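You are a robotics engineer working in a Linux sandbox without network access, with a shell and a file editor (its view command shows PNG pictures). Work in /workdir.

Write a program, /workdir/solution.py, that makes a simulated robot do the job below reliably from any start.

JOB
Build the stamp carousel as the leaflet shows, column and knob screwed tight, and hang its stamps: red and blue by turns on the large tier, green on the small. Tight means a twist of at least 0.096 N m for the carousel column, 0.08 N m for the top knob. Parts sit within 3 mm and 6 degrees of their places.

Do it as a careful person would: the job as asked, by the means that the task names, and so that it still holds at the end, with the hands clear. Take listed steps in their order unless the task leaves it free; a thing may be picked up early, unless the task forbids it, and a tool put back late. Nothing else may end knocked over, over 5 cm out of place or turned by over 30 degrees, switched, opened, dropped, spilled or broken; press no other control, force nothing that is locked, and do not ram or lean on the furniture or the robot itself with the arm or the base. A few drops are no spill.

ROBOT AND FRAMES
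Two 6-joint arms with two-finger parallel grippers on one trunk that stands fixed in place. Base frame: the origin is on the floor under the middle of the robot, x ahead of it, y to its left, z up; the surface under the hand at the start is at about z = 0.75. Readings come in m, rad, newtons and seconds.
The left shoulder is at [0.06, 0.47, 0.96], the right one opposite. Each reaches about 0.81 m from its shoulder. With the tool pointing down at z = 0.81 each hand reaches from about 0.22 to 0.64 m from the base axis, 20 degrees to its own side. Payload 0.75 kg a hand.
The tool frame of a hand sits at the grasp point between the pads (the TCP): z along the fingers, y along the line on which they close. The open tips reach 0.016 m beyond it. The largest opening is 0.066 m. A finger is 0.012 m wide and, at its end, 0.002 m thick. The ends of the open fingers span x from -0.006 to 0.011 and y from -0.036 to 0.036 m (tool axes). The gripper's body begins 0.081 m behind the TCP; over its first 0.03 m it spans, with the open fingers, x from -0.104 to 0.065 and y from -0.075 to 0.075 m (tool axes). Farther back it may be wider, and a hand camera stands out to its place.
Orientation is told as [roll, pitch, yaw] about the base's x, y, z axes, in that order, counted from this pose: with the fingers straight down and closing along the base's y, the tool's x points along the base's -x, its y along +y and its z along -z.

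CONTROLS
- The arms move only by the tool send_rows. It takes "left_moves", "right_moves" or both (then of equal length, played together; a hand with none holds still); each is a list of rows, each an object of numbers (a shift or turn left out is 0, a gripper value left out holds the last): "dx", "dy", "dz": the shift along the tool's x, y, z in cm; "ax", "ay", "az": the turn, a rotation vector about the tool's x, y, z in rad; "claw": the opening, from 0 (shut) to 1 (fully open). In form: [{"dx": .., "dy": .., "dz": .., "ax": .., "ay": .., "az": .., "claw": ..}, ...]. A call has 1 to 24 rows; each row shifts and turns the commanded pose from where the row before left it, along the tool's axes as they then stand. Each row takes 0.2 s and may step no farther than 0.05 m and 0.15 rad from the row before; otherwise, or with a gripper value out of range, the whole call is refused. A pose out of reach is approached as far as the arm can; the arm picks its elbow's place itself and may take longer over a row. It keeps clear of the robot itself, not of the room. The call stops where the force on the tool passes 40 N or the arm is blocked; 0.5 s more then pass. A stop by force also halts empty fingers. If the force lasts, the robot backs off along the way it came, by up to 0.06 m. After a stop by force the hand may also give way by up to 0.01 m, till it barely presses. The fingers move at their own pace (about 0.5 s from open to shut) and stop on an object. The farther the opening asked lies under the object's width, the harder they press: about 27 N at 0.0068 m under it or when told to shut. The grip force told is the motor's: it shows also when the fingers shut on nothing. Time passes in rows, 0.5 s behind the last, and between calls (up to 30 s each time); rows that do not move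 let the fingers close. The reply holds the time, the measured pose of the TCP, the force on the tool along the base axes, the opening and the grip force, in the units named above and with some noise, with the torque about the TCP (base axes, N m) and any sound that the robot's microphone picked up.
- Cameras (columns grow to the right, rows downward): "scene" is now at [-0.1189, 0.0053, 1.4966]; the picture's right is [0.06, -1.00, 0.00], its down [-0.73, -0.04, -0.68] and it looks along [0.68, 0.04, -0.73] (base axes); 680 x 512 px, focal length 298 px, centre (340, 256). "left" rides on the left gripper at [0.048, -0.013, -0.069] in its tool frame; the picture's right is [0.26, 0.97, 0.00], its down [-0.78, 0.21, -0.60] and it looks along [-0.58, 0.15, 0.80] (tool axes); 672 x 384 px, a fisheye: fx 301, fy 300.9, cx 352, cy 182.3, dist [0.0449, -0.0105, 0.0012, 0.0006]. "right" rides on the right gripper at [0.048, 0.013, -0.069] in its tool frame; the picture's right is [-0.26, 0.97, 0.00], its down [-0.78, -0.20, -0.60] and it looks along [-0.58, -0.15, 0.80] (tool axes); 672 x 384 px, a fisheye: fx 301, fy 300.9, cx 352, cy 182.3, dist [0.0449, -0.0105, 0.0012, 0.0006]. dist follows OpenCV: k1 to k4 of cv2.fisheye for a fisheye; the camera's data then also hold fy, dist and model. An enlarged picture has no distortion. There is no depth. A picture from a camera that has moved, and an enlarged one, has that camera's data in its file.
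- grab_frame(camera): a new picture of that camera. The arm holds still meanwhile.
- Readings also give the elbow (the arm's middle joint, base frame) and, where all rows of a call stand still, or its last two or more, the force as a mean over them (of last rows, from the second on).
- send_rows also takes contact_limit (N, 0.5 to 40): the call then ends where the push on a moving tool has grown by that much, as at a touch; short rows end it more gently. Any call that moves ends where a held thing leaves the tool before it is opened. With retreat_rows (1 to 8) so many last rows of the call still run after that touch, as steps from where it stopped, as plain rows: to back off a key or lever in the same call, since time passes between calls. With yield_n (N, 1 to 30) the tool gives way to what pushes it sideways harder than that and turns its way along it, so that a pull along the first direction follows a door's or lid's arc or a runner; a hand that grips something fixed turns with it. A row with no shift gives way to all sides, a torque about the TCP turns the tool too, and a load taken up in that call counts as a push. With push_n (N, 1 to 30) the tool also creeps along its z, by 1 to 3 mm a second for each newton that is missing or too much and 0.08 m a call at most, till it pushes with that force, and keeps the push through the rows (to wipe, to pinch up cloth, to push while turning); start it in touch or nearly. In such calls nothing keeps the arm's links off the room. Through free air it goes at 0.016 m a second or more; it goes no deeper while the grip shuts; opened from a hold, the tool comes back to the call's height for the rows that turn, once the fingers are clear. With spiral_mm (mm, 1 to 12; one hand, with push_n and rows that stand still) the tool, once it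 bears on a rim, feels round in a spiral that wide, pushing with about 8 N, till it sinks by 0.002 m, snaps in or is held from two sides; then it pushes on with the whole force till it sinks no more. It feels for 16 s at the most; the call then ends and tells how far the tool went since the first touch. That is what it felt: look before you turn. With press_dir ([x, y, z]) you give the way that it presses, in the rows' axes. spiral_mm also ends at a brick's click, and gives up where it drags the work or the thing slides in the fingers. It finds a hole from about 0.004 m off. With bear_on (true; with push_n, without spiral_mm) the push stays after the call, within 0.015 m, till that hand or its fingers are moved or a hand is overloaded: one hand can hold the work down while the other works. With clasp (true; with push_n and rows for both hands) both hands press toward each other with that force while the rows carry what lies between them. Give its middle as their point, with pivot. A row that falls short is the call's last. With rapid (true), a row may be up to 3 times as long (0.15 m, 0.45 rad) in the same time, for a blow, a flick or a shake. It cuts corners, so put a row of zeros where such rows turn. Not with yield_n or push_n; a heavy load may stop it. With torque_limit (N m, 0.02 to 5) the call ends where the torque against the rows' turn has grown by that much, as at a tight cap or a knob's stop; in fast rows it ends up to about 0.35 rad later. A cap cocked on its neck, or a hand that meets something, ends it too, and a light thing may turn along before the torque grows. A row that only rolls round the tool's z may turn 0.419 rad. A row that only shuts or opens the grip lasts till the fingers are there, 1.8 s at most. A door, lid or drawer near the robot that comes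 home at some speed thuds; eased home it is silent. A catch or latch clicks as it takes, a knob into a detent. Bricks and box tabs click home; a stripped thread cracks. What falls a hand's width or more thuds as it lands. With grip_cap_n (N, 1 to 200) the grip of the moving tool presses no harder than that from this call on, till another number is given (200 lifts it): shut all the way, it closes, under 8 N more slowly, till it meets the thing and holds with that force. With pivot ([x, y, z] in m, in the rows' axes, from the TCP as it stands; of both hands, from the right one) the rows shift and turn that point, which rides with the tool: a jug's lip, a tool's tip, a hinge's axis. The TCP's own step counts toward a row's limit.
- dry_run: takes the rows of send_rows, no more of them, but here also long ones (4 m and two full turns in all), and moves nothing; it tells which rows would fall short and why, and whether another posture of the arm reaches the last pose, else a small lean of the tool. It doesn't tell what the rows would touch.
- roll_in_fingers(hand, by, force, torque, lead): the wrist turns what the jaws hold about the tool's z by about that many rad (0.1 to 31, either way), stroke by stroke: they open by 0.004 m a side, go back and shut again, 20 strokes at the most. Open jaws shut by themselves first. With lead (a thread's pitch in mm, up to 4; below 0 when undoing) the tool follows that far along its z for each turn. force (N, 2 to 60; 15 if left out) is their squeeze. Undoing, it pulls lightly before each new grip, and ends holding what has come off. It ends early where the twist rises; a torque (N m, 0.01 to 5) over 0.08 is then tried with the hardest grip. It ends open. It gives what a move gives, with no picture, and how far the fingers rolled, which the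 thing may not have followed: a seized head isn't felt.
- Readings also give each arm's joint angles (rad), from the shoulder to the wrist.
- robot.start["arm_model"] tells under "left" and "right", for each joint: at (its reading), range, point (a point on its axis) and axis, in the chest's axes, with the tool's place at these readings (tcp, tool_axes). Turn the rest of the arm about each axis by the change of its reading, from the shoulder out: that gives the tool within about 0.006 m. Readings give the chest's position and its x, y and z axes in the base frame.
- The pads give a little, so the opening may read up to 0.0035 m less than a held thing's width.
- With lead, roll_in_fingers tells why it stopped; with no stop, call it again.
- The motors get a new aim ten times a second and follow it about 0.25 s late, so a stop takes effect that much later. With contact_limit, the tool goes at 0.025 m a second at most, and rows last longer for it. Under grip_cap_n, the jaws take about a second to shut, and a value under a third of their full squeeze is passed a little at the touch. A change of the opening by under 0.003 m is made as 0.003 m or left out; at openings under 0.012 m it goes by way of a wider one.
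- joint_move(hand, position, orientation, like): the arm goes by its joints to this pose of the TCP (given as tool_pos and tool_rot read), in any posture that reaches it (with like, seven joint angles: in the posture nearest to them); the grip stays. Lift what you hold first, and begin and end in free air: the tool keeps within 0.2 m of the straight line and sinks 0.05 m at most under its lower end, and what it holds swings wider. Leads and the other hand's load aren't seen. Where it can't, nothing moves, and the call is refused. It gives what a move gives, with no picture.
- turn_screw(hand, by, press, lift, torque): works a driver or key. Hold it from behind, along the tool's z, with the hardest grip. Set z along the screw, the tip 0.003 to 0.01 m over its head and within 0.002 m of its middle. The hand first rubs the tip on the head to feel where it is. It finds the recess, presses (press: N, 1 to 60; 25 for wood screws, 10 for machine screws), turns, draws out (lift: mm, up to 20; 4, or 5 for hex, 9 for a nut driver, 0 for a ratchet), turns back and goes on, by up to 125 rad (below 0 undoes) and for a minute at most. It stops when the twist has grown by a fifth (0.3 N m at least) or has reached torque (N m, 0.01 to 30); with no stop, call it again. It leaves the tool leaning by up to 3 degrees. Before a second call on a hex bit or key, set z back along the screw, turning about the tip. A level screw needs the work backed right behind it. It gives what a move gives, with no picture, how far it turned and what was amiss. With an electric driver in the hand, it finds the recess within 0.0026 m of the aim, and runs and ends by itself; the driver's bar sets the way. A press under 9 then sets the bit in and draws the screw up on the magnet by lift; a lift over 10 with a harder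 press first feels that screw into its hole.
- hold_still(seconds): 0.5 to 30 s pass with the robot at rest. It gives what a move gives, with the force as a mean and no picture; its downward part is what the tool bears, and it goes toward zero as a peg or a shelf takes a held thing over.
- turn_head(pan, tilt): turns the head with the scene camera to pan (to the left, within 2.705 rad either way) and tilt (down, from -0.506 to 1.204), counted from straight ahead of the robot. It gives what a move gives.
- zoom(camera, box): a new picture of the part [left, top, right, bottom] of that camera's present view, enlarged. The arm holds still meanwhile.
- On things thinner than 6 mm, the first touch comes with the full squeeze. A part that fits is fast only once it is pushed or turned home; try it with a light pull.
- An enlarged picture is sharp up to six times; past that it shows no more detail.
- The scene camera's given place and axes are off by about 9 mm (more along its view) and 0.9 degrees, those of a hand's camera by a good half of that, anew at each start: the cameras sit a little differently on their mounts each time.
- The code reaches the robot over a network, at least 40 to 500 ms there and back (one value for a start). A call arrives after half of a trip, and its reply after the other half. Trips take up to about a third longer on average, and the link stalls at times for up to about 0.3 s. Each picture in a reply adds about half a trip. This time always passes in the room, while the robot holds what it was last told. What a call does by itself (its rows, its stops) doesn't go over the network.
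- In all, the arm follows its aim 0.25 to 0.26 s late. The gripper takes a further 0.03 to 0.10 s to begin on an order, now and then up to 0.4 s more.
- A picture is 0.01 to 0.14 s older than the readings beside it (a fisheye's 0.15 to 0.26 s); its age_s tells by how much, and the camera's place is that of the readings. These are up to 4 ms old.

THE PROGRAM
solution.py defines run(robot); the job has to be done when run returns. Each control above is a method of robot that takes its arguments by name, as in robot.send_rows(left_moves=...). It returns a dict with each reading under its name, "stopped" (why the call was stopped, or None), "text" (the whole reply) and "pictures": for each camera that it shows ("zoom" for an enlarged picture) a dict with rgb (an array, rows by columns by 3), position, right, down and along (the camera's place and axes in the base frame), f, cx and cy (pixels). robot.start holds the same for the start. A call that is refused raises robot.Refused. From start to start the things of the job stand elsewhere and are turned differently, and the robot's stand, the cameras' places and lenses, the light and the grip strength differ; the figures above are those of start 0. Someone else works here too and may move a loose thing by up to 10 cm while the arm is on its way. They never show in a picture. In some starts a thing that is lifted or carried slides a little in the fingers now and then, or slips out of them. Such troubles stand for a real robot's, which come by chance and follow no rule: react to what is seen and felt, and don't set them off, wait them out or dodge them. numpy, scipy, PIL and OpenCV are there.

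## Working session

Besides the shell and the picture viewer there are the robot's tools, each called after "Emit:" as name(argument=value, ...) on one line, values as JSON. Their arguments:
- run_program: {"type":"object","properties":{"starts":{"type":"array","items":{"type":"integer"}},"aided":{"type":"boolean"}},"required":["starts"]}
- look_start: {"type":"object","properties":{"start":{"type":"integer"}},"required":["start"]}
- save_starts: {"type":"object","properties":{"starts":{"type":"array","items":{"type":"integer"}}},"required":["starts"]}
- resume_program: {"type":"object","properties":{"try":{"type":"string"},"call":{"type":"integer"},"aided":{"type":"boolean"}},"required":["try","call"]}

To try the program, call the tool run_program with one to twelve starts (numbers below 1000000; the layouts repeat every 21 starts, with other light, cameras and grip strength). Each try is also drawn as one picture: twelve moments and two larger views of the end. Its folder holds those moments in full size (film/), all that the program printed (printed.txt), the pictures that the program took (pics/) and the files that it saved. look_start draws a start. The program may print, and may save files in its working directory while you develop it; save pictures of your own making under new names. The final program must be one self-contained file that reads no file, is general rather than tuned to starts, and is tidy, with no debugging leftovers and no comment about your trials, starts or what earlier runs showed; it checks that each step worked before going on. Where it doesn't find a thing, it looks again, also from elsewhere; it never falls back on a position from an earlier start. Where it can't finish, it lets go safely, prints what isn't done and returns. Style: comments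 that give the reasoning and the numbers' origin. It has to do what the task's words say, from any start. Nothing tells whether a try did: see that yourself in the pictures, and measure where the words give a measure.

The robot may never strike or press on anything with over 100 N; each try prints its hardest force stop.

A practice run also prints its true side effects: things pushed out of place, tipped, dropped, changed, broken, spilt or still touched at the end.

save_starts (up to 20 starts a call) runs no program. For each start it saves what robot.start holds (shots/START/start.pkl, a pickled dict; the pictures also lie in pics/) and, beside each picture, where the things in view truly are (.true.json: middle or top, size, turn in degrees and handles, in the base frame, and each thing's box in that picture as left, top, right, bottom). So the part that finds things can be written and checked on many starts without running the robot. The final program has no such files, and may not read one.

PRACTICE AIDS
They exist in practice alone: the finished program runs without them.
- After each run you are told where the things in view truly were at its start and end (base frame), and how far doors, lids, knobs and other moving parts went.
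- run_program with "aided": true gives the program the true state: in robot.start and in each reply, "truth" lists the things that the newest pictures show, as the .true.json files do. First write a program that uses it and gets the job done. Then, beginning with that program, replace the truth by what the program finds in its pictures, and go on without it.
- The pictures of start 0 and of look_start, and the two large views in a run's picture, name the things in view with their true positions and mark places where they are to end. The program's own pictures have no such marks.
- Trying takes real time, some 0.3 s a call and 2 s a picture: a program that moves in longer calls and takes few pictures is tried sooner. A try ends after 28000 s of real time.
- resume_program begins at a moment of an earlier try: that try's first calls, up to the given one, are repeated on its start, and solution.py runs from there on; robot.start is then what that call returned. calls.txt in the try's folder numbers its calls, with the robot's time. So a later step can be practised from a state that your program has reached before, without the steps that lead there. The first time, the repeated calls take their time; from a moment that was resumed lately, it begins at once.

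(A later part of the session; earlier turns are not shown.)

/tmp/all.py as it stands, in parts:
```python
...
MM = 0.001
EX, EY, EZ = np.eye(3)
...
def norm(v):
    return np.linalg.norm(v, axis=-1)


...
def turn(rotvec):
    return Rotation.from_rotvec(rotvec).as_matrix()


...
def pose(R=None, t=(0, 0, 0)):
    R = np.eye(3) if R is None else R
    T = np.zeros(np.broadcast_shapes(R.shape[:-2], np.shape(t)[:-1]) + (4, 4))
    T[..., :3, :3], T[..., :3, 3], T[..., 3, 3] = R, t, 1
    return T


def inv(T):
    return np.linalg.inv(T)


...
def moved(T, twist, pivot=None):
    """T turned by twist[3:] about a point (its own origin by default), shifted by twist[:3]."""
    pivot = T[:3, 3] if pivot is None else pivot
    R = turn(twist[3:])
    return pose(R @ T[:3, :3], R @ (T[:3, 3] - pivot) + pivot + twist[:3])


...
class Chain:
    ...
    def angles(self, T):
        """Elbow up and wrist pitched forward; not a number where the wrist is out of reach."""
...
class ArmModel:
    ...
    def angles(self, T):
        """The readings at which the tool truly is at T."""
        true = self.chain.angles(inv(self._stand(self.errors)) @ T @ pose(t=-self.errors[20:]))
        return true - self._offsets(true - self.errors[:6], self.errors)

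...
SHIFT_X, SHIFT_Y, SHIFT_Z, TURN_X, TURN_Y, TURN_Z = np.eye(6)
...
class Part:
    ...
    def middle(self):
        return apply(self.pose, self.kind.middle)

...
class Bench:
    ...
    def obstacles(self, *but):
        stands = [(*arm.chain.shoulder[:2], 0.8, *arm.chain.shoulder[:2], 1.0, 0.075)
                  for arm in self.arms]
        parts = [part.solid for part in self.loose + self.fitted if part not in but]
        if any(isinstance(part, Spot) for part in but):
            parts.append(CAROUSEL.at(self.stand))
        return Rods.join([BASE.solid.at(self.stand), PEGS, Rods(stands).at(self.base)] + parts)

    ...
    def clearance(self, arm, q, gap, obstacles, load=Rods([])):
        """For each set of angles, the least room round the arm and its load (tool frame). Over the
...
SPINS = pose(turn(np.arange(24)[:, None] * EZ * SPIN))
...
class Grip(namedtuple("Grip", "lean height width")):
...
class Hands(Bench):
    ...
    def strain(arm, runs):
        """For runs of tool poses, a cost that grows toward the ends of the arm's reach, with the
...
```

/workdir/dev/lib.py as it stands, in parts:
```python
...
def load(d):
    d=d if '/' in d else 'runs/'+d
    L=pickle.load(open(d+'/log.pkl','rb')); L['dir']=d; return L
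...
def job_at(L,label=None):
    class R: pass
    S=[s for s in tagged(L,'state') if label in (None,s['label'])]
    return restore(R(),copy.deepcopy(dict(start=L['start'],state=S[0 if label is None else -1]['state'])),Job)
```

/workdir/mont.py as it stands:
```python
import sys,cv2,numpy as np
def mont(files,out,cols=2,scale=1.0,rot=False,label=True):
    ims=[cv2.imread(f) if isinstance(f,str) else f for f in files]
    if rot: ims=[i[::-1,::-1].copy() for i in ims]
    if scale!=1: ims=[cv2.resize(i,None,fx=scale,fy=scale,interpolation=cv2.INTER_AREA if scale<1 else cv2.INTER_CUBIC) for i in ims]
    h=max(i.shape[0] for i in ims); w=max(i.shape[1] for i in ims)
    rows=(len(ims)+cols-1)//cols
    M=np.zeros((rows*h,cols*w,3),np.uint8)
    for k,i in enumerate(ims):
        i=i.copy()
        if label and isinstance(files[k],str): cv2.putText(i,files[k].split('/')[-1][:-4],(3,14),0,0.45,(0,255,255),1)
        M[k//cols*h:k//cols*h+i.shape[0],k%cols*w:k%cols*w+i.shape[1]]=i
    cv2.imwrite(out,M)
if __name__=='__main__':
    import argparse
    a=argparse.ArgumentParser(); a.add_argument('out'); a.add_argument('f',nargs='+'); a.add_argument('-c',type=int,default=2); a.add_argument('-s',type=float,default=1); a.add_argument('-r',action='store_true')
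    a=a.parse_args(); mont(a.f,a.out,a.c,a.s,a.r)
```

```bash
cd /workdir && cat src/p9_job.py
```

```text
# --------------------------------------------------------------------------------------
# The carousel's stack. Heights are over the board, from the parts' own sizes.
# --------------------------------------------------------------------------------------
BOSS, STUD_TIP = 27 * MM, 35 * MM
SHOULDER, ROD_TIP = BOSS + 140.6 * MM, BOSS + COLUMN.height
# The leaflet's steps 2 to 8: each part, the tip that it goes over, and the height of its foot.
Step = namedtuple("Step", "kind tip seat")
STACK = [Step(KINDS["column"], STUD_TIP, BOSS),
         *[Step(KINDS[name], ROD_TIP, seat * MM) for name, seat in (
             ("bush", 60), ("large tier", 70), ("sleeve", 89), ("small tier", 139), ("bush", 156))],
         Step(KINDS["knob"], ROD_TIP, SHOULDER)]
HOVER = 22 * MM         # a part comes in this high over a tip, in case it has slid on the way
ENTRY = 3 * MM          # a part goes this far over a threaded tip before the thread catches
PITCH = {COLUMN: 1.25 * MM, KNOB: 1.0 * MM}     # M8 and M6, by the threads' thickness


class Builder(Hands):
    def on_axis(self, *heights):
        return lifted(self.stand, *heights)

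    def stack_up(self, part, height):
        """Takes a loose part to be on the stand now."""
        self.loose.remove(part)
        self.stack.append(part)
        part.pose = nearest_spin(part.pose, self.on_axis(height)[0])

    def move_stand(self, T):
        T = pose(t=T[:3, 3] * [1, 1, 0])
        for part in self.fitted:
            part.pose = T @ inv(self.stand) @ part.pose
        self.stand = T

    def fit_stand(self, view, doubt, *screens):
        """Fits the base's place, known to within about doubt, by the round pieces on it."""
        rounds, screens = [BASE], list(screens)
        for part in self.fitted:
            for piece in part.kind.shape.pieces:
                if isinstance(piece, Lathe) and part in self.stack:
                    rounds.append(Placed(piece, inv(self.stand) @ part.pose))
                else:
                    screens.append(piece.solid.at(part.pose))
        view.screens = Rods.join(screens)
        fit = locate(Shape(*rounds), self.stand, view,
                     spread([doubt * EX, doubt * EY, 0.5 * MM * EZ]), self.stand[:3, 3])
        show("stack", view, Shape(*rounds), fit)  # dev
        note("stack", now=fit.pose, score=fit.score, seen=fit.seen)  # dev
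        return fit

    def sight_stand(self, view, *screens):
        """The base is loose and creeps over the mat, so it is found anew in each close-up. In the
        same picture as a held part, the camera's own error drops out. A held tier hides it."""
        fit = self.fit_stand(view, 2.5 * MM, *screens)
        if fit.seen > 0.12 and fit.score > SEEN:
            self.move_stand(fit.pose)
        elif fit.seen > 0.3 or fit.seen > 0.12 and fit.score < 0.36:
            raise Trouble("the carousel isn't as it was")

    def sight_seat(self, part, view):
        """Whether a part is where it belongs on the stand. That also tells how it is turned."""
        shape = part.kind.shape
        fit = locate(shape, part.pose, self.screened(view, part),
                     spread([0.5 * MM * EX, 0.5 * MM * EY, 2 * MM * EZ],
                            [shape.period / 4.5 * EZ] * (shape.period > 0)), part.middle)
        show("seated " + part.kind.name, view, shape, fit)  # dev
        note("resting", name=part.kind.name, was=part.pose, now=fit.pose, score=fit.score, seen=fit.seen)  # dev
        seated = fit.score > SEEN and norm((fit.pose - part.pose)[:3, 3]) < 4 * MM
        if seated:
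            part.pose = nearest_spin(fit.pose, part.pose)
        return seated

    def check_seat(self, arm, part):
        view = self.close_up(arm)
        self.sight_stand(view)
        if not self.sight_seat(part, view):
            self.lose(part, "isn't on its seat")

    # ---- putting a part over the stud or the rod

    def descents(self, hold, step, last):
        """Runs of tool poses, one for each way of facing the stand, from hovering to a height."""
        return self.on_axis(*np.linspace(step.tip + HOVER, last, 4)) @ SPINS[:, None] @ inv(hold)

    def way_in(self, kind, arm, hold):
        step = next(step for step in STACK[len(self.stack):] if step.kind is kind)
        own = [part for part in self.loose if part.kind is kind]
        if kind.shape in PITCH:
            return self.stroke(arm, hold, step, self.obstacles(*own))
        # A ring is let go 2 mm early, for the fingertips stand out below a bush.
        runs = self.descents(hold, step, step.seat + 2 * MM)
        cost, k = self.best_run(arm, runs, kind.width + LOOSE_GRIP,
                                self.obstacles(*self.stack[1:][-1:], *own))
        return cost, runs[k]

    def line_up(self, arm, part, tip, start, aside=np.zeros(3)):
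        """Brings a held part 4 mm over a tip, by way of the tool pose start; tells the tool's pose."""
        self.carry(arm, part, start)
        for height in (10 * MM, 4 * MM):
            view = self.close_up(arm)
            self.find_held(arm, part, view)
            self.sight_stand(view, part.solid)
            tool = nearest_spin(part.pose, shifted(self.stand, (tip + height) * EZ + aside)) @ inv(part.hold)
            arm.move(tool)
            arm.trim()
        arm.settle(tool, aside=0.7 * MM)
        return tool

    @staticmethod
    def sink(arm, tool, depth):
        """Lowers the tool from a pose by 4 mm at a time, and tells whether it got down. Where it
        stays behind, the ring has caught on a rim. It then bears on it with a few newtons, and is
        drawn to and fro across the middle, each time another way and farther, till it drops."""
        for drop in np.linspace(0, depth, int(depth / (4 * MM)) + 2)[1:]:
            T = shifted(tool, -drop * EZ)
            arm.move(T)
            for n, reach in enumerate(np.array([1.5, 2.5, 3.5, 4.5, 0]) * MM):
                note("sink", drop=drop, miss=arm.miss(T), radius=reach)  # dev
                if arm.miss(T)[2] > -2.5 * MM:
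                    break
                if not reach:
                    return False
                star = [shifted(T, side * reach * heading(a + n / 2))
                        for a in np.arange(3) * 2 * np.pi / 3 for side in (1, -1)]
                arm.follow((arm.model.angles(np.array([T, *star, T])), SLOW / 5))
        return True

    def thread(self, step):
        """Puts a bush, a tier or the sleeve over the rod and lowers it to its seat."""
        plan = self.prepare(step.kind)
        arm, part = plan.arm, plan.part
        self.pick(plan)
        top = self.line_up(arm, part, step.tip, self.way_in(step.kind, arm, plan.grip.hold)[1][0])
        foot = (top @ part.hold)[2, 3]
        if not self.sink(arm, top, foot - SHOULDER + 8 * MM):
            arm.move(shifted(top, HOVER * EZ))
            raise Trouble(f"the {step.kind.name} doesn't go over the rod")
        arm.move(shifted(top, (step.seat + 2 * MM - foot) * EZ))
        where(arm, part, "lowered")  # dev
        self.let_go(arm, part)
        self.stack_up(part, step.seat)
        self.withdraw(arm)
        self.check_seat(arm, part)

    # ---- screwing

    def stroke(self, arm, hold, step, obstacles):
        """The longest clockwise turn about the stand, up to half a turn, that an arm can make
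        with this hold: its cost, the tool's poses down to where it begins, and its angle."""
        runs = self.descents(hold, step, step.seat)
        strains = self.strain(arm, runs)
        q = arm.model.angles(runs[:, -1])
        for k in np.flatnonzero(strains < np.inf):
            if self.clearance(arm, q[k, None], step.kind.width + LOOSE_GRIP, obstacles)[0] < 2 * MM:
                strains[k] = np.inf
        best = np.inf, None, 0
        for first in np.flatnonzero(strains < np.inf):
            for steps in range(1, 13):
                k = first - steps
                if strains[k] == np.inf or np.abs(q[k] - q[k + 1]).max() > 0.7:
                    break
                cost = 3 / (steps * SPIN) + strains[np.arange(k, first + 1)].max()
                best = min(best, (cost, runs[first], steps * SPIN), key=lambda found: found[0])
        return best

    def sweep(self, arm, start, first, last, pace=FAST, drop=0.0):
        """Turns the tool clockwise about the stand between two angles from the pose start, lowering
        it by drop, and tells the torque about the stand that the arm then reads against that turn."""
        twists = np.linspace(-first * TURN_Z, -last * TURN_Z - drop * SHIFT_Z,
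                             int(abs(last - first) / 0.05) + 2)
        poses = np.array([moved(start, twist, self.stand[:3, 3]) for twist in twists])
        reply = arm.follow((arm.model.angles(poses), pace), keep_pushing=last > first)
        lever = arm.tool[:3, 3] - self.stand[:3, 3]
        return (reply[arm.name + "_ft_torque"] + np.cross(lever, reply[arm.name + "_force"]))[2]

    @staticmethod
    def held_back(arm):
        """Whether a thread keeps the hand from rising. One that has caught gives by about 1 mm to a
        pull of 5 mm, which is some 5 N; a free hand may stay 3 mm behind by friction."""
        down = arm.tool
        for pull, give in ((5 * MM, 1.2 * MM), (9 * MM, 4 * MM)):
            arm.move(shifted(down, pull * EZ))
            note("say", text=f"pulled {pull * 1e3:.0f}: rise {-arm.miss(down)[2] * 1e3:.1f} f {arm.reply[arm.name + '_force']}")  # dev
            if arm.miss(down)[2] > -give:
                arm.move(down)
                return True
        return False

    def catch_thread(self, step):
        """Presses the column or the knob on its thread and gives it the first turn. The command goes
        5 mm deeper than the part can, for heights are known to 2 mm only. The tip's chamfer guides it
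        from about 1.3 mm off, so further tries are that far aside, and then twice that."""
        plan = self.prepare(step.kind)
        arm, part = plan.arm, plan.part
        self.pick(plan)
        _, run, angle = self.way_in(step.kind, arm, plan.grip.hold)
        for n, aside in enumerate(np.array([0, 0, 1, 1, 1, 1, 2, 2, 2]) * 1.3 * MM):
            top = self.line_up(arm, part, step.tip, run[0], aside * heading(2.4 * n))
            down = shifted(top, (step.tip - ENTRY - 2 * MM - (top @ part.hold)[2, 3]) * EZ)
            arm.move(down, pace=SLOW / 3)
            where(arm, part, f"pressed at {(self.stand[:2, 3] * 1e3).round(1)}")  # dev
            self.sweep(arm, down, 0, angle, drop=3 * MM)
            where(arm, part, f"first stroke {angle:.1f}")  # dev
            if self.held_back(arm):
                self.let_go(arm, part)
                self.stack_up(part, step.tip - ENTRY)
                return self.check_seat(arm, part)
            arm.move(shifted(arm.tool, 0.015 * EZ))
        raise Trouble(f"the {step.kind.name} doesn't catch on its thread")

    def turn_down(self, part, step):
        """Screws a part down stroke by stroke. The fingers slip on the column's rod at 0.04 N m, too
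        little to be felt, so its turns are counted. On the knob they slip at about 0.15 N m, and a long
        slip would drag the base. So each 0.4 rad the twist is read, and over 0.09 N m more than the arm's
        own friction ends the stroke. A reading is off by 0.03 N m; five of six tell that it is tight."""
        kind, obstacles = step.kind, self.obstacles(part)
        holds = [grip.hold for grip in grips_for(kind) if 0 <= grip.lean < 1]
        (cost, run, angle), arm, hold = min(
            ((self.stroke(arm, hold, step, obstacles), arm, hold) for arm in self.arms for hold in holds),
            key=lambda found: found[0][0] + 0.3 * (found[1] is not self.busy))
        if cost == np.inf:
            raise Trouble(f"neither hand can turn the {kind.name}")
        note("say", text=f"turning {kind.name} with {arm.name} lean {np.arctan2(-hold[0, 2], -hold[2, 2]):.2f} angle {angle:.2f} cost {cost:.2f}")  # dev
        self.use(arm)
        arm.grip(min(kind.width + 0.03, OPEN))
        self.travel(arm, run[0], self.obstacles(), gap=min(kind.width + 0.03, OPEN))

        def set_on(turned):
            """Swings the open hand back by the angle turned, to where a stroke begins."""
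            self.sight_stand(self.close_up(arm))
            start = nearest_spin(run[-1] @ hold, part.pose) @ inv(hold)
            self.sweep(arm, start, turned, 0) if turned else arm.move(start)
            arm.settle(start)
            return start

        felt = kind.shape is KNOB
        ticks = np.linspace(0, angle, round(angle / 0.4) + 1 if felt else 2)
        start, idle, twists = set_on(0), np.zeros(len(ticks) - 1), []
        for _ in range(2 * felt):
            idle += [self.sweep(arm, start, a, b) / 2 for a, b in zip(ticks, ticks[1:])]
            start = set_on(angle)
        lead = PITCH[kind.shape] * ticks[1] / (2 * np.pi)
        most = (step.tip - ENTRY - step.seat) / lead * (1.6 if felt else 1)
        while True:
            self.clasp(arm, part, kind.width)
            for a, b, friction in zip(ticks, ticks[1:], idle):
                twists.append(self.sweep(arm, start, a, b) - friction)
                part.pose[2, 3] = max(part.pose[2, 3] - lead, step.seat)
                if felt and twists[-1] > 0.09:
                    break
            note("say", text=f"stroke {len(twists) * ticks[1]:.1f} twists {np.round(twists[-round(b / ticks[1]):], 2)} idle {np.round(idle, 2) if len(twists) <= len(ticks) else ''} gap {arm.gap * 1e3:.1f} miss {(arm.miss(moved(start, -b * TURN_Z, self.stand[:3, 3])) * 1e3).round(1)} {arm.reply['text'].split('heard')[1:]}")  # dev
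            arm.grip(kind.width + LOOSE_GRIP)
            if len(twists) > most or felt and np.sum(np.array(twists[-6:]) > 0.09) >= 5:
                break
            start = set_on(b)
        if felt and np.mean(twists[-6:]) > 0.08:
            part.slack = False
        part.pose[2, 3] = step.seat
        self.check_seat(arm, part)
        self.withdraw(arm)

    def tighten(self, column):
        """Tightens the column by its hexagon, the tool leaning so far that the hand stays clear of
        the rod. As it seats, the twist grows to some 0.15 N m, and then steeply; it goes by small turns
        till 0.28 N m more than the arm's own friction is read, which is off by 0.06 N m at the most.
        If the base turns on the mat before that, a whole radian against over 0.13 N m will do."""
        ticks, gap, twists = np.arange(16) * 0.04, 0.038, []
        for _ in range(8):
            grips = [column.pose @ spin @ inv(Grip(lean, 22 * MM, 23 * MM).hold)
                     for spin in SPINS[2::4] for lean in (0.74, 0.88)]
            runs = np.array([[T @ pose(t=-0.04 * EZ)]
                             + [moved(T, -angle * TURN_Z, self.stand[:3, 3]) for angle in ticks[::5]]
                             for T in grips])
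            for arm in sorted(self.arms, key=lambda arm: arm is not self.busy):
                cost, k = self.best_run(arm, runs, gap, self.obstacles())
                if cost < np.inf:
                    break
            else:
                raise Trouble("neither hand gets at the column's hexagon")
            self.use(arm)
            self.travel(arm, runs[k, 0], self.obstacles(), gap=gap)
            before = column.pose
            self.check_seat(arm, column)
            turned = wrap(bearing(column.pose[:3, 0]) - bearing(before[:3, 0]), COLUMN.period)
            start = moved(runs[k, 1], np.r_[(column.pose - before)[:3, 3], turned * EZ], before[:3, 3])
            arm.move(start)
            arm.trim()
            idle = [self.sweep(arm, start, a, b, SLOW) for a, b in zip(ticks[::3], ticks[3::3])]
            self.sweep(arm, start, ticks[-1], 0)
            arm.settle(start)
            self.clasp(arm, column, 23 * MM)
            for a, b in zip(ticks, ticks[1:]):
                twists.append(self.sweep(arm, start, a, b, SLOW) - np.median(idle))
                if twists[-1] > 0.28 or np.sum(np.array(twists) > 0.13) * ticks[1] > 1:
                    column.slack = False
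                    break
            note("say", text=f"hex gap {arm.gap * 1e3:.1f} idle {np.round(idle, 2)} twists {np.round(twists, 2)}")  # dev
            arm.grip(gap)
            arm.move(arm.tool @ pose(t=-0.04 * EZ))
            self.check_seat(arm, column)
            if not column.slack:
                return

    def build(self):
        """Does the next of the leaflet's steps 2 to 8, or finishes the last."""
        if self.stack and self.stack[-1].slack:
            part = self.stack[-1]
            self.turn_down(part, STACK[len(self.stack) - 1])
            if part.kind.shape is COLUMN:
                self.tighten(part)
            if part.slack:
                raise Trouble(f"the {part.kind.name} doesn't come tight")
        else:
            step = STACK[len(self.stack)]
            if step.kind.shape in (COLUMN, LARGE_TIER):
                self.make_room()
            (self.catch_thread if step.kind.shape in PITCH else self.thread)(step)
        peek(self, 0.02, 0.19, 0.07)  # dev
```

```bash
cd /workdir && python3 dev/r.py 020_start30 20 420 | cut -c1-210 | grep -v "found \(red\|blue\|green\)"
```

```text
c49 t136 lookout left [-20. 270. 120.] for ['sleeve']
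c51 t143 lookout left [ 60. 360. 120.] for ['sleeve']
c55 t157 lookout right [  60. -270.  120.] for ['sleeve']
c57 t166 lookout right [-180.   -0.  120.] for ['sleeve']
c59 t174 lookout right [ -20. -360.  120.] for ['sleeve']
c62 t188 lookout left [-20. 180. 120.] for ['sleeve']
c64 t196 lookout left [ 60. 270. 120.] for ['sleeve']
c66 t205 lookout left [ 60.  -0. 120.] for ['sleeve']
c70 t218 lookout right [  60. -450.  120.] for ['sleeve']
c73 t229 lookout right [-100. -180.  120.] for ['sleeve']
c76 t239 lookout right [  60. -360.  120.] for ['sleeve']
c79 t251 lookout left [-100.  360.  120.] for ['sleeve']
c80 t251 found sleeve [149. 384.  13.] 0.61 
c80 t251 STATE stock80
c80 t251 relocating green stamp to [ 105. -250.   33.] tilt 1.0 with right lean 0.35 at 56 cost 1.1 later 1.2
c84 t283 resting green stamp 0.83 1.00 grip [  40.  -116.    55.3] d [ 0.8  0.2 -0.2] rot [0. 0. 0.]
c92 t296 gripped green stamp gap 20.5 miss [-0.1 -0.2  0.2]
c94 t298 held green stamp 0.78 0.91 grip [ 0.2 -0.1 11.1] d [-1.4 -0.1  0.4] rot [-0.6  0.3  0.2]
c96 t301 held green stamp 0.78 0.91 grip [ 0.1 -0.1 10.8] d [-0.1 -0.  -0.3] rot [-0.1  0.3  0. ]
c99 t307 relocating knob to [ 85. 210.  11.] tilt 1.0 with left lean 0.73 at 15 cost 4.2 later 2.8
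c104 t326 resting knob 0.20 1.00 grip [132.5 -45.2  15. ] d [ 0.9  8.8 -0. ] rot [0. 0. 0.]
c104 t326 TROUBLE Trouble("the knob isn't where it was")['step', 'build', 'make_room', 'relocate', 'pick', 'find_resting', 'lose']
c111 t337 board 0.92 at [-0.  -0.   0.1]
c111 t337 found knob [ 71. -86.  15.] 0.91 lying
c112 t337 stack 0.73 1.00 [-0.1 -0.  -0. ]
c112 t337 STATE stock112
c112 t337 relocating knob to [  85. -310.   15.] tilt 0.0 with right lean 1.26 at 15 cost 4.7 later 4.6
c115 t372 resting knob 0.72 1.00 grip [ 67.2 -87.3  14.7] d [ 0.3  0.3 -0. ] rot [-0.  -0.  -0.6]
c120 t382 gripped knob gap 28.9 miss [ 0.1  0.2 -0.6]
c122 t384 held knob 0.68 0.95 grip [ 1.3 -0.1 10.6] d [-0.2 -0.1 -1. ] rot [-0.  -0.5  0.1]
c126 t403 held knob 0.67 0.93 grip [ 1.1 -0.  10.5] d [-0.2  0.1 -0. ] rot [-0.  -0.7  0. ]
c129 t408 plan column left 1.8 lean -0
c133 t420 resting column 0.68 1.00 grip [111.2 311.5  75. ] d [ 0.4 -1.2 -0. ] rot [ 0.   0.  -4.8]
c135 t426 gripped column gap 7.0 miss [ 0.3 -0.4 -0.6]
c137 t428 held column 0.66 0.80 grip [ 2.7  0.  11.5] d [ 1.5  0.  -0.1] rot [-0.  -2.1 -6. ]
c139 t434 held column 0.65 0.81 grip [ 2.7  0.  10.9] d [ 0.   0.  -0.6] rot [0.1 0.8 2.7]
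c139 t434 stack 0.73 0.43 [-0.3 -1.4 -1. ]
c141 t438 held column 0.64 0.80 grip [ 2.6  0.  11.9] d [-0.1 -0.   1. ] rot [-0.2 -0.5 -1.2]
c141 t438 stack 0.75 0.44 [-0.6 -0.4  0.7]
c147 t450 pressed at [-0.6 -0.4] [ 0.3 -0.8 30.9] tilt [-0.2  0.1] f [ 0.4  1.  -6.5] tq [-0.03, -0.13, -0.02] gap 7.0  
c149 t457 first stroke 3.1 [ 0.5  1.  30.3] tilt [-0.1 -0. ] f [ 3.8 -4.6 -1.2] tq [0.05, 0.15, 0.03] gap 7.0  
c150 t458 pulled 5: rise 1.1 f [-1.6, 2.7, -12.2]
c153 t461 stack 0.79 0.59 [-2.   0.9 -0.1]
c153 t461 resting column 0.77 0.99 grip [ -2.1   0.7 105.4] d [-0.1 -0.2 -1.6] rot [0.  0.  6.3]
c154 t461 STATE step1s
c154 t461 turning column with left lean -0.00 angle 3.14 cost 1.38
c158 t471 stack 0.68 0.65 [-2.6  1.9  0.4]
c163 t483 stroke 3.1 twists [0.02] idle [0.] gap 7.2 miss [-1.7 -2.3  1.6] []
c165 t485 stack 0.77 0.57 [-2.2  1.  -0. ]
c173 t505 stroke 6.3 twists [0.05] idle [0.] gap 7.2 miss [-0.8 -2.  -0.9] []
c175 t507 stack 0.77 0.58 [-2.2  0.7 -0.2]
c183 t527 stroke 9.4 twists [-0.] idle  gap 7.2 miss [-1.6 -3.1  0. ] []
c185 t528 stack 0.78 0.58 [-2.   0.6 -0.4]
c190 t544 stroke 12.6 twists [0.02] idle  gap 7.2 miss [-1.4 -2.9  0.3] []
c192 t546 stack 0.78 0.58 [-1.9  0.3 -0.2]
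c197 t562 stroke 15.7 twists [0.04] idle  gap 7.2 miss [-1.7 -3.4  0.7] []
c199 t564 stack 0.78 0.58 [-1.8  0.3 -0.2]
c206 t583 stroke 18.8 twists [0.03] idle  gap 7.2 miss [-1.5 -3.  -0.5] []
c208 t584 stack 0.79 0.58 [-1.7 -0.1  0. ]
c214 t602 stroke 22.0 twists [0.03] idle  gap 7.2 miss [-1.9 -3.7 -0.5] []
c216 t603 stack 0.78 0.58 [-1.6  0.  -0.1]
c221 t620 stroke 25.1 twists [0.03] idle  gap 7.2 miss [ 1.1 -0.6  0.7] []
c223 t621 stack 0.78 0.58 [-1.2  0.2  0.1]
c228 t637 stroke 28.3 twists [0.04] idle  gap 7.2 miss [ 1.6 -0.6 -0.8] []
c230 t638 stack 0.79 0.58 [-1.4  0.   0.3]
c230 t638 resting column 0.72 1.00 grip [ -1.6  -0.4 100.1] d [-0.2 -0.5 -1.9] rot [ -0.  -0. -20.]
c231 t641 TROUBLE Trouble("neither hand gets at the column's hexagon")['step', 'build', 'tighten']
c238 t650 board 0.89 at [ 0.1 -0.1  0. ]
c239 t650 stack 0.80 0.91 [-1.3  1.3 -0. ]
c239 t650 STATE stock239
c239 t650 turning column with left lean -0.00 angle 3.14 cost 1.38
c243 t660 stack 0.72 0.66 [-1.7  0.6  0.6]
c249 t674 stroke 3.1 twists [0.1] idle [0.] gap 7.2 miss [ 0.4 -0.9  0.4] []
c251 t675 stack 0.76 0.57 [-1.5  0.2  0.3]
c257 t693 stroke 6.3 twists [0.13] idle [0.] gap 7.2 miss [ 1.8  0.2 -0.9] []
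c259 t694 stack 0.80 0.58 [-1.3  0.1  0.1]
c268 t716 stroke 9.4 twists [0.07] idle  gap 7.2 miss [ 2.8  0.7 -0.2] []
c270 t718 stack 0.78 0.58 [-1.2 -0.1  0. ]
c275 t734 stroke 12.6 twists [0.09] idle  gap 7.2 miss [ 3.3  1.4 -0.6] []
c277 t735 stack 0.80 0.58 [-1.4  0.2  0. ]
c283 t753 stroke 15.7 twists [0.16] idle  gap 7.2 miss [ 3.4  2.3 -1.2] []
c285 t754 stack 0.80 0.58 [-1.2 -0.1  0. ]
c291 t772 stroke 18.8 twists [0.09] idle  gap 7.2 miss [ 2.  -0.1  0.5] []
c293 t773 stack 0.81 0.59 [-1.1  0.   0.1]
c298 t790 stroke 22.0 twists [0.08] idle  gap 7.2 miss [ 1.9 -0.1  0.1] []
c300 t791 stack 0.80 0.58 [-1.2  0.   0. ]
c308 t812 stroke 25.1 twists [0.02] idle  gap 7.2 miss [ 1.8 -0.3 -0.1] []
c310 t813 stack 0.80 0.58 [-1.  -0.2  0.1]
c315 t830 stroke 28.3 twists [0.07] idle  gap 7.2 miss [ 3.2  0.8 -0.6] []
c317 t831 stack 0.79 0.59 [-1.  -0.1  0.1]
c317 t831 resting column 0.72 1.00 grip [-1.3 -0.6 97. ] d [-0.3 -0.5 -5. ] rot [0.  0.  0.6]
c317 t831 TROUBLE Trouble("the column isn't on its seat")['step', 'build', 'turn_down', 'check_seat', 'lose']
c324 t841 board 0.89 at [ 0.1 -0.1  0. ]
c325 t841 stack 0.70 1.00 [-1.   1.3 -0. ]
c325 t841 resting column 0.80 1.00 grip [ -0.9   1.2 102. ] d [ 0.   1.3 -2.5] rot [  0.    0.  -28.3]
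c325 t841 STATE stock325
c325 t841 turning column with left lean -0.00 angle 3.14 cost 1.38
c329 t874 stack 0.72 0.66 [-0.8  0.9  0.4]
c333 t884 stroke 3.1 twists [0.08] idle [0.] gap 7.2 miss [ 0.3 -1.1 -0.3] []
c335 t886 stack 0.78 0.58 [-1.1  0.3 -0. ]
c342 t905 stroke 6.3 twists [0.06] idle [0.] gap 7.2 miss [2.1 0.5 0.6] []
c344 t906 stack 0.78 0.58 [-1.3  0.1  0. ]
c352 t927 stroke 9.4 twists [0.07] idle  gap 7.2 miss [ 3.1  0.6 -0.5] []
c354 t928 stack 0.79 0.58 [-2.1  0.   0. ]
c361 t947 stroke 12.6 twists [0.12] idle  gap 7.2 miss [3.4 1.5 0.1] []
c363 t949 stack 0.80 0.58 [-2.2 -0.  -0. ]
c368 t965 stroke 15.7 twists [0.1] idle  gap 7.2 miss [2.8 0.9 0.5] []
c370 t966 stack 0.81 0.59 [-2.2  0.   0.2]
c376 t984 stroke 18.8 twists [0.14] idle  gap 7.2 miss [ 2.9  1.1 -0.7] []
c378 t986 stack 0.81 0.59 [-2.5 -0.1  0.1]
c386 t1006 stroke 22.0 twists [0.05] idle  gap 7.2 miss [ 1.5 -0.2 -0.4] []
c388 t1007 stack 0.80 0.58 [-2.3  0.   0.3]
c393 t1024 stroke 25.1 twists [0.05] idle  gap 7.2 miss [2.6 0.7 0.6] []
c395 t1025 stack 0.80 0.58 [-2.4 -0.2  0.1]
c400 t1041 stroke 28.3 twists [0.08] idle  gap 7.2 miss [3.2 1.1 0.1] []
c402 t1043 stack 0.80 0.59 [-2.3 -0.1  0.2]
c402 t1043 resting column 0.74 1.00 grip [ -2.5  -0.5 100. ] d [-0.2 -0.4 -2. ] rot [ 0.  0. -2.]
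c408 t1060 stack 0.64 0.53 [-1.5  2.6  1.1]
c408 t1060 resting column 0.74 0.89 grip [ -1.4   2.2 103.8] d [ 0.1 -0.4  1.8] rot [ 0.   0.  -1.7]
```

```bash
cd /workdir && cat > /tmp/t.py <<'E'
exec(open('/workdir/dev/lib.py').read())
L=load('020_start30'); J=job_at(L,'stock239'); col=J.stack[0]
print([(p.kind.name,(p.middle*1e3).round()) for p in J.loose if norm(p.middle[:2])<.2], inv(J.base)[:3,3])
ticks=np.arange(16)*.04; gap=.038
for da in np.arange(0,60,10):
  P=col.pose@pose(turn(np.radians(da)*EZ))
  out=[]
  for leans in ((0.74,0.88),(0.62,),(1.0,),(1.15,)):
    grips=[P@spin@inv(Grip(lean,22*MM,23*MM).hold) for spin in SPINS[2::4] for lean in leans]
    runs=np.array([[T@pose(t=-.04*EZ)]+[moved(T,-a*TURN_Z,J.stand[:3,3]) for a in ticks[::5]] for T in grips])
    for arm in J.arms:
        s=J.strain(arm,runs); room=[J.clearance(arm,arm.model.angles(r),gap,J.obstacles()).min()*1e3 for r in runs[s<np.inf]]
        out.append(f"{leans[0]}{arm.name[0]}:{np.round(room).astype(int)}")
  print(da,*out)
E
python3 /tmp/t.py; python3 dev/r.py 020_start30 402 470 | cut -c1-260; python3 dev/r.py 020_start30 0 48 | cut -c1-160;  python3 dev/r.py 020_start30 470 800 | grep -i "sleeve\|TROUBLE" | cut -c1-160
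```

```text
[('small tier', array([ 81., 138.,   8.])), ('blue stamp', array([ -87., -142.,   33.])), ('green stamp', array([ -14., -113.,   33.])), ('bush', array([-93., 118.,   5.])), ('bush', array([-40., 115.,   5.]))] [0.45 0.07 0.78]
0 0.74l:[] 0.74r:[] 0.62l:[-2] 0.62r:[-2] 1.0l:[] 1.0r:[] 1.15l:[] 1.15r:[]
10 0.74l:[6 6 6] 0.74r:[] 0.62l:[-2 -2] 0.62r:[-2] 1.0l:[] 1.0r:[] 1.15l:[] 1.15r:[]
20 0.74l:[6 6 6 6] 0.74r:[] 0.62l:[-2 -2] 0.62r:[-2] 1.0l:[6 6] 1.0r:[] 1.15l:[6] 1.15r:[]
30 0.74l:[6 6 6 6] 0.74r:[6 6] 0.62l:[-2 -2] 0.62r:[-2 -2] 1.0l:[6 6] 1.0r:[6] 1.15l:[6 6] 1.15r:[]
40 0.74l:[6 6 6] 0.74r:[] 0.62l:[-2 -2] 0.62r:[-2 -2] 1.0l:[6] 1.0r:[] 1.15l:[] 1.15r:[]
50 0.74l:[6] 0.74r:[-1 -2] 0.62l:[-2] 0.62r:[-2 -2] 1.0l:[] 1.0r:[-4] 1.15l:[] 1.15r:[]
c402 t1043 stack 0.80 0.59 [-2.3 -0.1  0.2]
c402 t1043 resting column 0.74 1.00 grip [ -2.5  -0.5 100. ] d [-0.2 -0.4 -2. ] rot [ 0.  0. -2.]
c408 t1060 stack 0.64 0.53 [-1.5  2.6  1.1]
c408 t1060 resting column 0.74 0.89 grip [ -1.4   2.2 103.8] d [ 0.1 -0.4  1.8] rot [ 0.   0.  -1.7]
c427 t1092 hex gap 21.5 idle [0.15 0.15 0.15 0.1  0.11] twists [0.1  0.06 0.11 0.12 0.15 0.09 0.09 0.3 ]
c430 t1096 stack 0.60 0.55 [-0.5  2.2 -0.3]
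c430 t1096 resting column 0.67 0.88 grip [ -0.4   2.  102.2] d [ 0.1 -0.2  0.2] rot [  0.    0.  -10.1]
c431 t1096 STATE step1
c431 t1096 plan bush left 2.2 lean 20
c436 t1113 resting bush 0.90 1.00 grip [-40.  113.4   7.4] d [ 0.1 -1.5 -0.1] rot [0. 0. 0.]
c440 t1120 gripped bush gap 17.7 miss [-0.8 -0.1 -0.3]
c442 t1122 held bush 0.88 0.75 grip [ 2.8  0.4 12.2] d [ 1.2  0.4 -0.6] rot [-0.1 -0.9  0.1]
c444 t1126 held bush 0.85 0.75 grip [ 2.8  0.5 12.2] d [ 0.  0. -0.] rot [-0.   0.4  0. ]
c444 t1126 stack 0.87 0.25 [-1.5  0.9 -0.2]
c446 t1128 held bush 0.83 0.75 grip [ 2.8  0.5 12.2] d [0. 0. 0.] rot [ 0.   0.2 -0. ]
c446 t1128 stack 0.83 0.29 [-1.   1.5 -0.2]
c456 t1145 lowered [-1.   1.  64.7] tilt [0.1 0.1] f [-3.7  2.2  2.6] tq [-0.23, -0.18, 0.06] gap 17.5  
c459 t1148 stack 0.64 0.57 [-0.5  1.1  0.1]
c459 t1148 resting bush 0.81 0.73 grip [-0.5  1.  67.5] d [ 0.  -0.1  0. ] rot [0. 0. 0.]
c460 t1148 STATE step2
c460 t1148 plan large tier left 1.8 lean 30
c462 t1170 resting large tier 0.77 0.56 grip [-30.1 247.8  12. ] d [-1.3 -2.4  0. ] rot [0.  0.  0.3]
c464 t1174 gripped large tier gap 23.5 miss [ 0.  -0.5  1.1]
c466 t1176 held large tier 0.68 0.58 grip [3.  0.3 8.9] d [ 2.5  0.3 -1.4] rot [0.3 0.2 0.1]
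c468 t1181 held large tier 0.68 0.57 grip [3.  0.4 8.9] d [ 0.   0.1 -0. ] rot [ 0.1 -0.1  0. ]
c470 t1190 held large tier 0.67 0.57 grip [3.  0.3 8.9] d [-0. -0.  0.] rot [-0.1  0.1 -0.1]
c470 t1190 stack 0.99 0.01 [ 0.1 -4.9  0. ]
c9 t6 board 0.93 at [-0.  -0.   0.1]
c9 t6 found large tier [-29. 250.  10.] 0.91 
c9 t6 found small tier [ 81. 138.   8.] 0.86 
c9 t6 found column [111. 313.  74.] 0.77 
c9 t6 found red stamp [ -21. -200.   33.] 0.91 
c9 t6 found red stamp [-101. -196.   33.] 0.89 
c9 t6 found red stamp [  28. -258.   33.] 0.81 
c9 t6 found blue stamp [ -87. -142.   33.] 0.89 
c9 t6 found blue stamp [ -21. -258.   33.] 0.89 
c9 t6 found blue stamp [  83. -200.   33.] 0.87 
c9 t6 found blue stamp [  10. -325.   33.] 0.84 
c9 t6 found green stamp [  93. -376.   21.] 0.94 
c9 t6 found green stamp [ -14. -113.   33.] 0.90 
c9 t6 found green stamp [ -56. -306.   33.] 0.89 
c9 t6 found green stamp [  39. -116.   33.] 0.69 
c9 t6 found knob [132. -54.  11.] 0.78 
c9 t6 found bush [-93. 118.   5.] 0.92 
c9 t6 found bush [-40. 115.   5.] 0.90 
c9 t6 found red stamp [ -50. -400.   -0.] 0.80 lying
c10 t6 stack 0.73 1.00 [-0.1 -0.  -0. ]
c496 t1258 plan sleeve left 1.2 lean 10
c498 t1264 resting sleeve 0.68 1.00 grip [149.4 385.1  24. ] d [ 0.6  0.8 -0. ] rot [0. 0. 0.]
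c506 t1277 gripped sleeve gap 13.9 miss [ 2.3 -0.9  1.2]
c508 t1279 held sleeve 0.60 0.77 grip [-0.8  0.1 10.4] d [0.2 0.1 0.1] rot [ 0.2 -0.5 -0. ]
c510 t1284 held sleeve 0.83 0.77 grip [-0.9  0.3 10.5] d [-0.1  0.2  0.1] rot [-0.  -0.2  0. ]
c512 t1286 held sleeve 0.79 0.76 grip [-0.9  0.3 10.2] d [ 0.  -0.  -0.3] rot [ 0.   0.1 -0. ]
c525 t1306 resting sleeve 0.86 0.69 grip [  0.1   0.6 124.3] d [ 0.2 -0.1 -0.7] rot [0. 0. 0.]
```

```bash
cd /workdir && python3 dev/r.py 020_start25 55 85 | cut -c1-200; echo; python3 dev/r.py 020_start33 255 300 | cut -c1-200; echo; python3 dev/r.py 020_start15 232 300 | cut -c1-200
```

```text
c55 t176 gripped column gap 7.0 miss [ 0.4 -0.   0.1]
c57 t178 held column 0.81 0.78 grip [ 1.7  0.1 10.8] d [ 0.6  0.1 -0.1] rot [ 0.1 -0.8 -1.7]
c59 t184 held column 0.77 0.77 grip [ 1.7  0.1 11.1] d [-0.  -0.   0.3] rot [0.1 0.1 0.1]
c59 t184 stack 0.74 0.50 [-0.6 -0.7  0.7]
c61 t189 held column 0.75 0.77 grip [ 1.7  0.1 11.2] d [-0.  0.  0.] rot [0.  0.1 0.2]
c61 t189 stack 0.74 0.49 [-0.1 -1.5  0.5]
c64 t197 pressed at [-0.1 -1.5] [ 1.3 -3.1 33.1] tilt [-0.2  0.2] f [-0.4  1.   1.7] tq [0.06, 0.11, 0.01] gap 7.0  
c66 t204 first stroke 3.1 [ 0.2 -3.1 30.2] tilt [-0.3  0.3] f [ 1.4 -1.6 -1.1] tq [-0.01, 0.07, 0.02] gap 7.3  
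c67 t206 pulled 5: rise 0.4 f [-0.9, 0.8, -12.5]
c70 t208 stack 0.74 0.61 [-1.6  1.4  0.1]
c70 t208 resting column 0.69 1.00 grip [ -1.9   0.5 102.2] d [-0.4 -0.9 -4.8] rot [ 0.  -0.   6.3]
c70 t208 TROUBLE Trouble("the column isn't on its seat")['step', 'build', 'catch_thread', 'check_seat', 'lose']
c77 t219 board 0.91 at [0. 0. 0.]
c78 t219 stack 0.70 1.00 [-1.9  1.5 -0.2]
c78 t219 resting column 0.80 1.00 grip [ -1.3   1.6 105.9] d [0.2 0.2 1.4] rot [ 0.   0.  -8.3]
c78 t219 STATE stock78
c78 t219 turning column with left lean -0.00 angle 3.14 cost 1.22
c81 t250 stack 0.76 0.68 [-3.   1.   0.4]

c265 t813 lowered [-1.5  2.6 72.9] tilt [-0.   0.1] f [ 1.2 -0.2 -1.6] tq [0.05, 0.06, -0.02] gap 22.0  
c268 t817 stack 0.77 0.29 [-2.8  0.7 -0.5]
c268 t817 resting large tier 0.70 0.58 grip [-2.8  0.9 81.1] d [ 0.   0.2 -0.9] rot [ 0.  -0.   0.1]
c269 t817 STATE step3
c269 t817 plan sleeve None inf 
c269 t817 TROUBLE Trouble("the sleeve can't be got at")['step', 'build', 'thread', 'prepare', 'lose']
c276 t836 board 0.86 at [ 0.1 -0.1 -0. ]
c276 t836 found sleeve [164. 353.  13.] 0.71 
c277 t836 stack 0.78 0.68 [-2.8  2.  -0.1]
c277 t836 resting large tier 0.82 0.98 grip [-2.7  1.7 82. ] d [0.1 1.  0. ] rot [-0.   0.  -0.4]
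c277 t836 STATE stock277
c277 t836 plan sleeve left 1.1 lean -0
c279 t848 resting sleeve 0.64 1.00 grip [163.2 353.6  24. ] d [-0.5  0.8 -0. ] rot [0. 0. 0.]
c281 t854 gripped sleeve gap 14.7 miss [-0.  -0.4 -0. ]
c283 t856 held sleeve 0.55 0.83 grip [ 1.2  0.3 10.9] d [-0.6  0.3 -0.1] rot [-0.1 -0.   0. ]
c285 t863 held sleeve 0.79 0.82 grip [ 1.2  0.4 11.3] d [-0.1  0.   0.4] rot [0.1 0.  0. ]
c285 t863 stack 0.79 0.44 [-2.7  2.1  0.2]
c287 t866 held sleeve 0.77 0.81 grip [ 1.2  0.4 11.2] d [ 0.  0. -0.] rot [-0.   0.1  0. ]
c287 t866 stack 0.78 0.41 [-2.5  1.9  0.1]
c295 t884 lowered [-1.9  2.4 92. ] tilt [-0.  -0.1] f [ 0.9 -0.9  0.1] tq [0.13, 0.11, 0.01] gap 14.0  
c298 t888 stack 0.69 0.54 [-2.   1.8  0. ]
c298 t888 resting sleeve 0.86 0.69 grip [ -1.9   1.7 123.9] d [ 0.1 -0.1 -1.1] rot [0. 0. 0.]
c299 t888 STATE step4
c299 t888 plan small tier left 0.9 lean -0

c232 t597 sink 17 r3.5 [1.1 0.4 2.9]
c234 t602 lowered [-0.8 -0.6 71.4] tilt [ 0.1 -0. ] f [ 1.3 -1.4 -2.5] tq [0.06, 0.13, 0.0] gap 23.5  
c237 t605 stack 0.81 0.28 [ 0.4 -1.1 -0. ]
c237 t605 resting large tier 0.77 0.59 grip [ 0.5 -0.9 81.9] d [ 0.1  0.2 -0.1] rot [-0.  0.  0.]
c238 t605 STATE step3
c238 t605 plan sleeve left 1.4 lean 10
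c240 t612 resting sleeve 0.87 1.00 grip [149.8 357.   24.1] d [-0.1  0.6  0.1] rot [0. 0. 0.]
c243 t618 gripped sleeve gap 14.6 miss [-0.   0.8 -0.4]
c245 t620 held sleeve 0.73 0.85 grip [ 2.1  0.1 11.2] d [-0.2  0.1 -0. ] rot [ 0.4  0.2 -0.1]
c247 t628 held sleeve 0.80 0.86 grip [ 1.9  0.1 11.3] d [-0.1 -0.   0.1] rot [ 0.2 -0.9 -0. ]
c247 t628 stack 0.81 0.36 [ 0.4  0.4 -0.1]
c249 t630 held sleeve 0.83 0.85 grip [ 1.9  0.1 11.4] d [-0. -0.  0.] rot [-0.   0.4  0. ]
c249 t630 stack 0.83 0.34 [0.2 0.8 0. ]
c253 t637 sink 10 r1.5 [ 0.3 -0.3 -3.1]
c254 t640 sink 10 r2.5 [-0.3  0.7 -2.6]
c255 t644 sink 10 r3.5 [ 1.2 -0.  -3.2]
c257 t651 sink 10 r4.5 [ 0.6  0.1 -2.5]
c259 t659 sink 10 r0.0 [-0.2  0.6 -3.8]
c260 t661 TROUBLE Trouble("the sleeve doesn't go over the rod")['step', 'build', 'thread']
c262 t664 held sleeve 0.87 0.80 grip [ 1.9  0.2 11.5] d [-0.   0.1  0.1] rot [-0.2  0.4  0. ]
c271 t678 board 0.91 at [ 0.1 -0.1 -0.1]
c272 t678 stack 0.83 0.67 [-0.5  0.4 -0.1]
c272 t678 resting large tier 0.87 0.94 grip [ 0.   0.4 81.9] d [-0.2 -0.5 -0.1] rot [ 0.  -0.  -0.2]
c272 t678 STATE stock272
c272 t678 plan sleeve left 1.5 lean 20
c274 t687 resting sleeve 0.75 1.00 grip [-34.4 150.5  36.1] d [0.6 0.5 0.1] rot [0. 0. 0.]
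c278 t694 gripped sleeve gap 13.9 miss [-0.4  0.2 -0.2]
c280 t696 held sleeve 0.74 0.81 grip [ 1.7  0.2 10.8] d [-0.2  0.2 -0.2] rot [-0.3 -0.1  0.1]
c282 t700 held sleeve 0.88 0.81 grip [ 1.7  0.3 11. ] d [0.1 0.1 0.2] rot [-0.  -0.3  0. ]
c282 t700 stack 0.84 0.13 [ 0.3  1.  -0. ]
c284 t703 held sleeve 0.89 0.81 grip [ 1.7  0.3 11. ] d [-0.  -0.   0.1] rot [-0.   0.2  0. ]
c284 t703 stack 0.88 0.12 [ 0.5  0.5 -0.1]
c292 t716 sink 3 r1.5 [-1.2  0.1 -3.5]
c293 t719 sink 3 r2.5 [-0.2 -1.   1.8]
c297 t725 sink 17 r1.5 [-1.5  0.8 -3.3]
c298 t728 sink 17 r2.5 [-0.3  0.2  1.7]
c300 t733 lowered [ 0.5 -0.1 92.3] tilt [ 0.1 -0.1] f [-1.1  1.   0. ] tq [0.02, -0.04, 0.02] gap 13.9  
```

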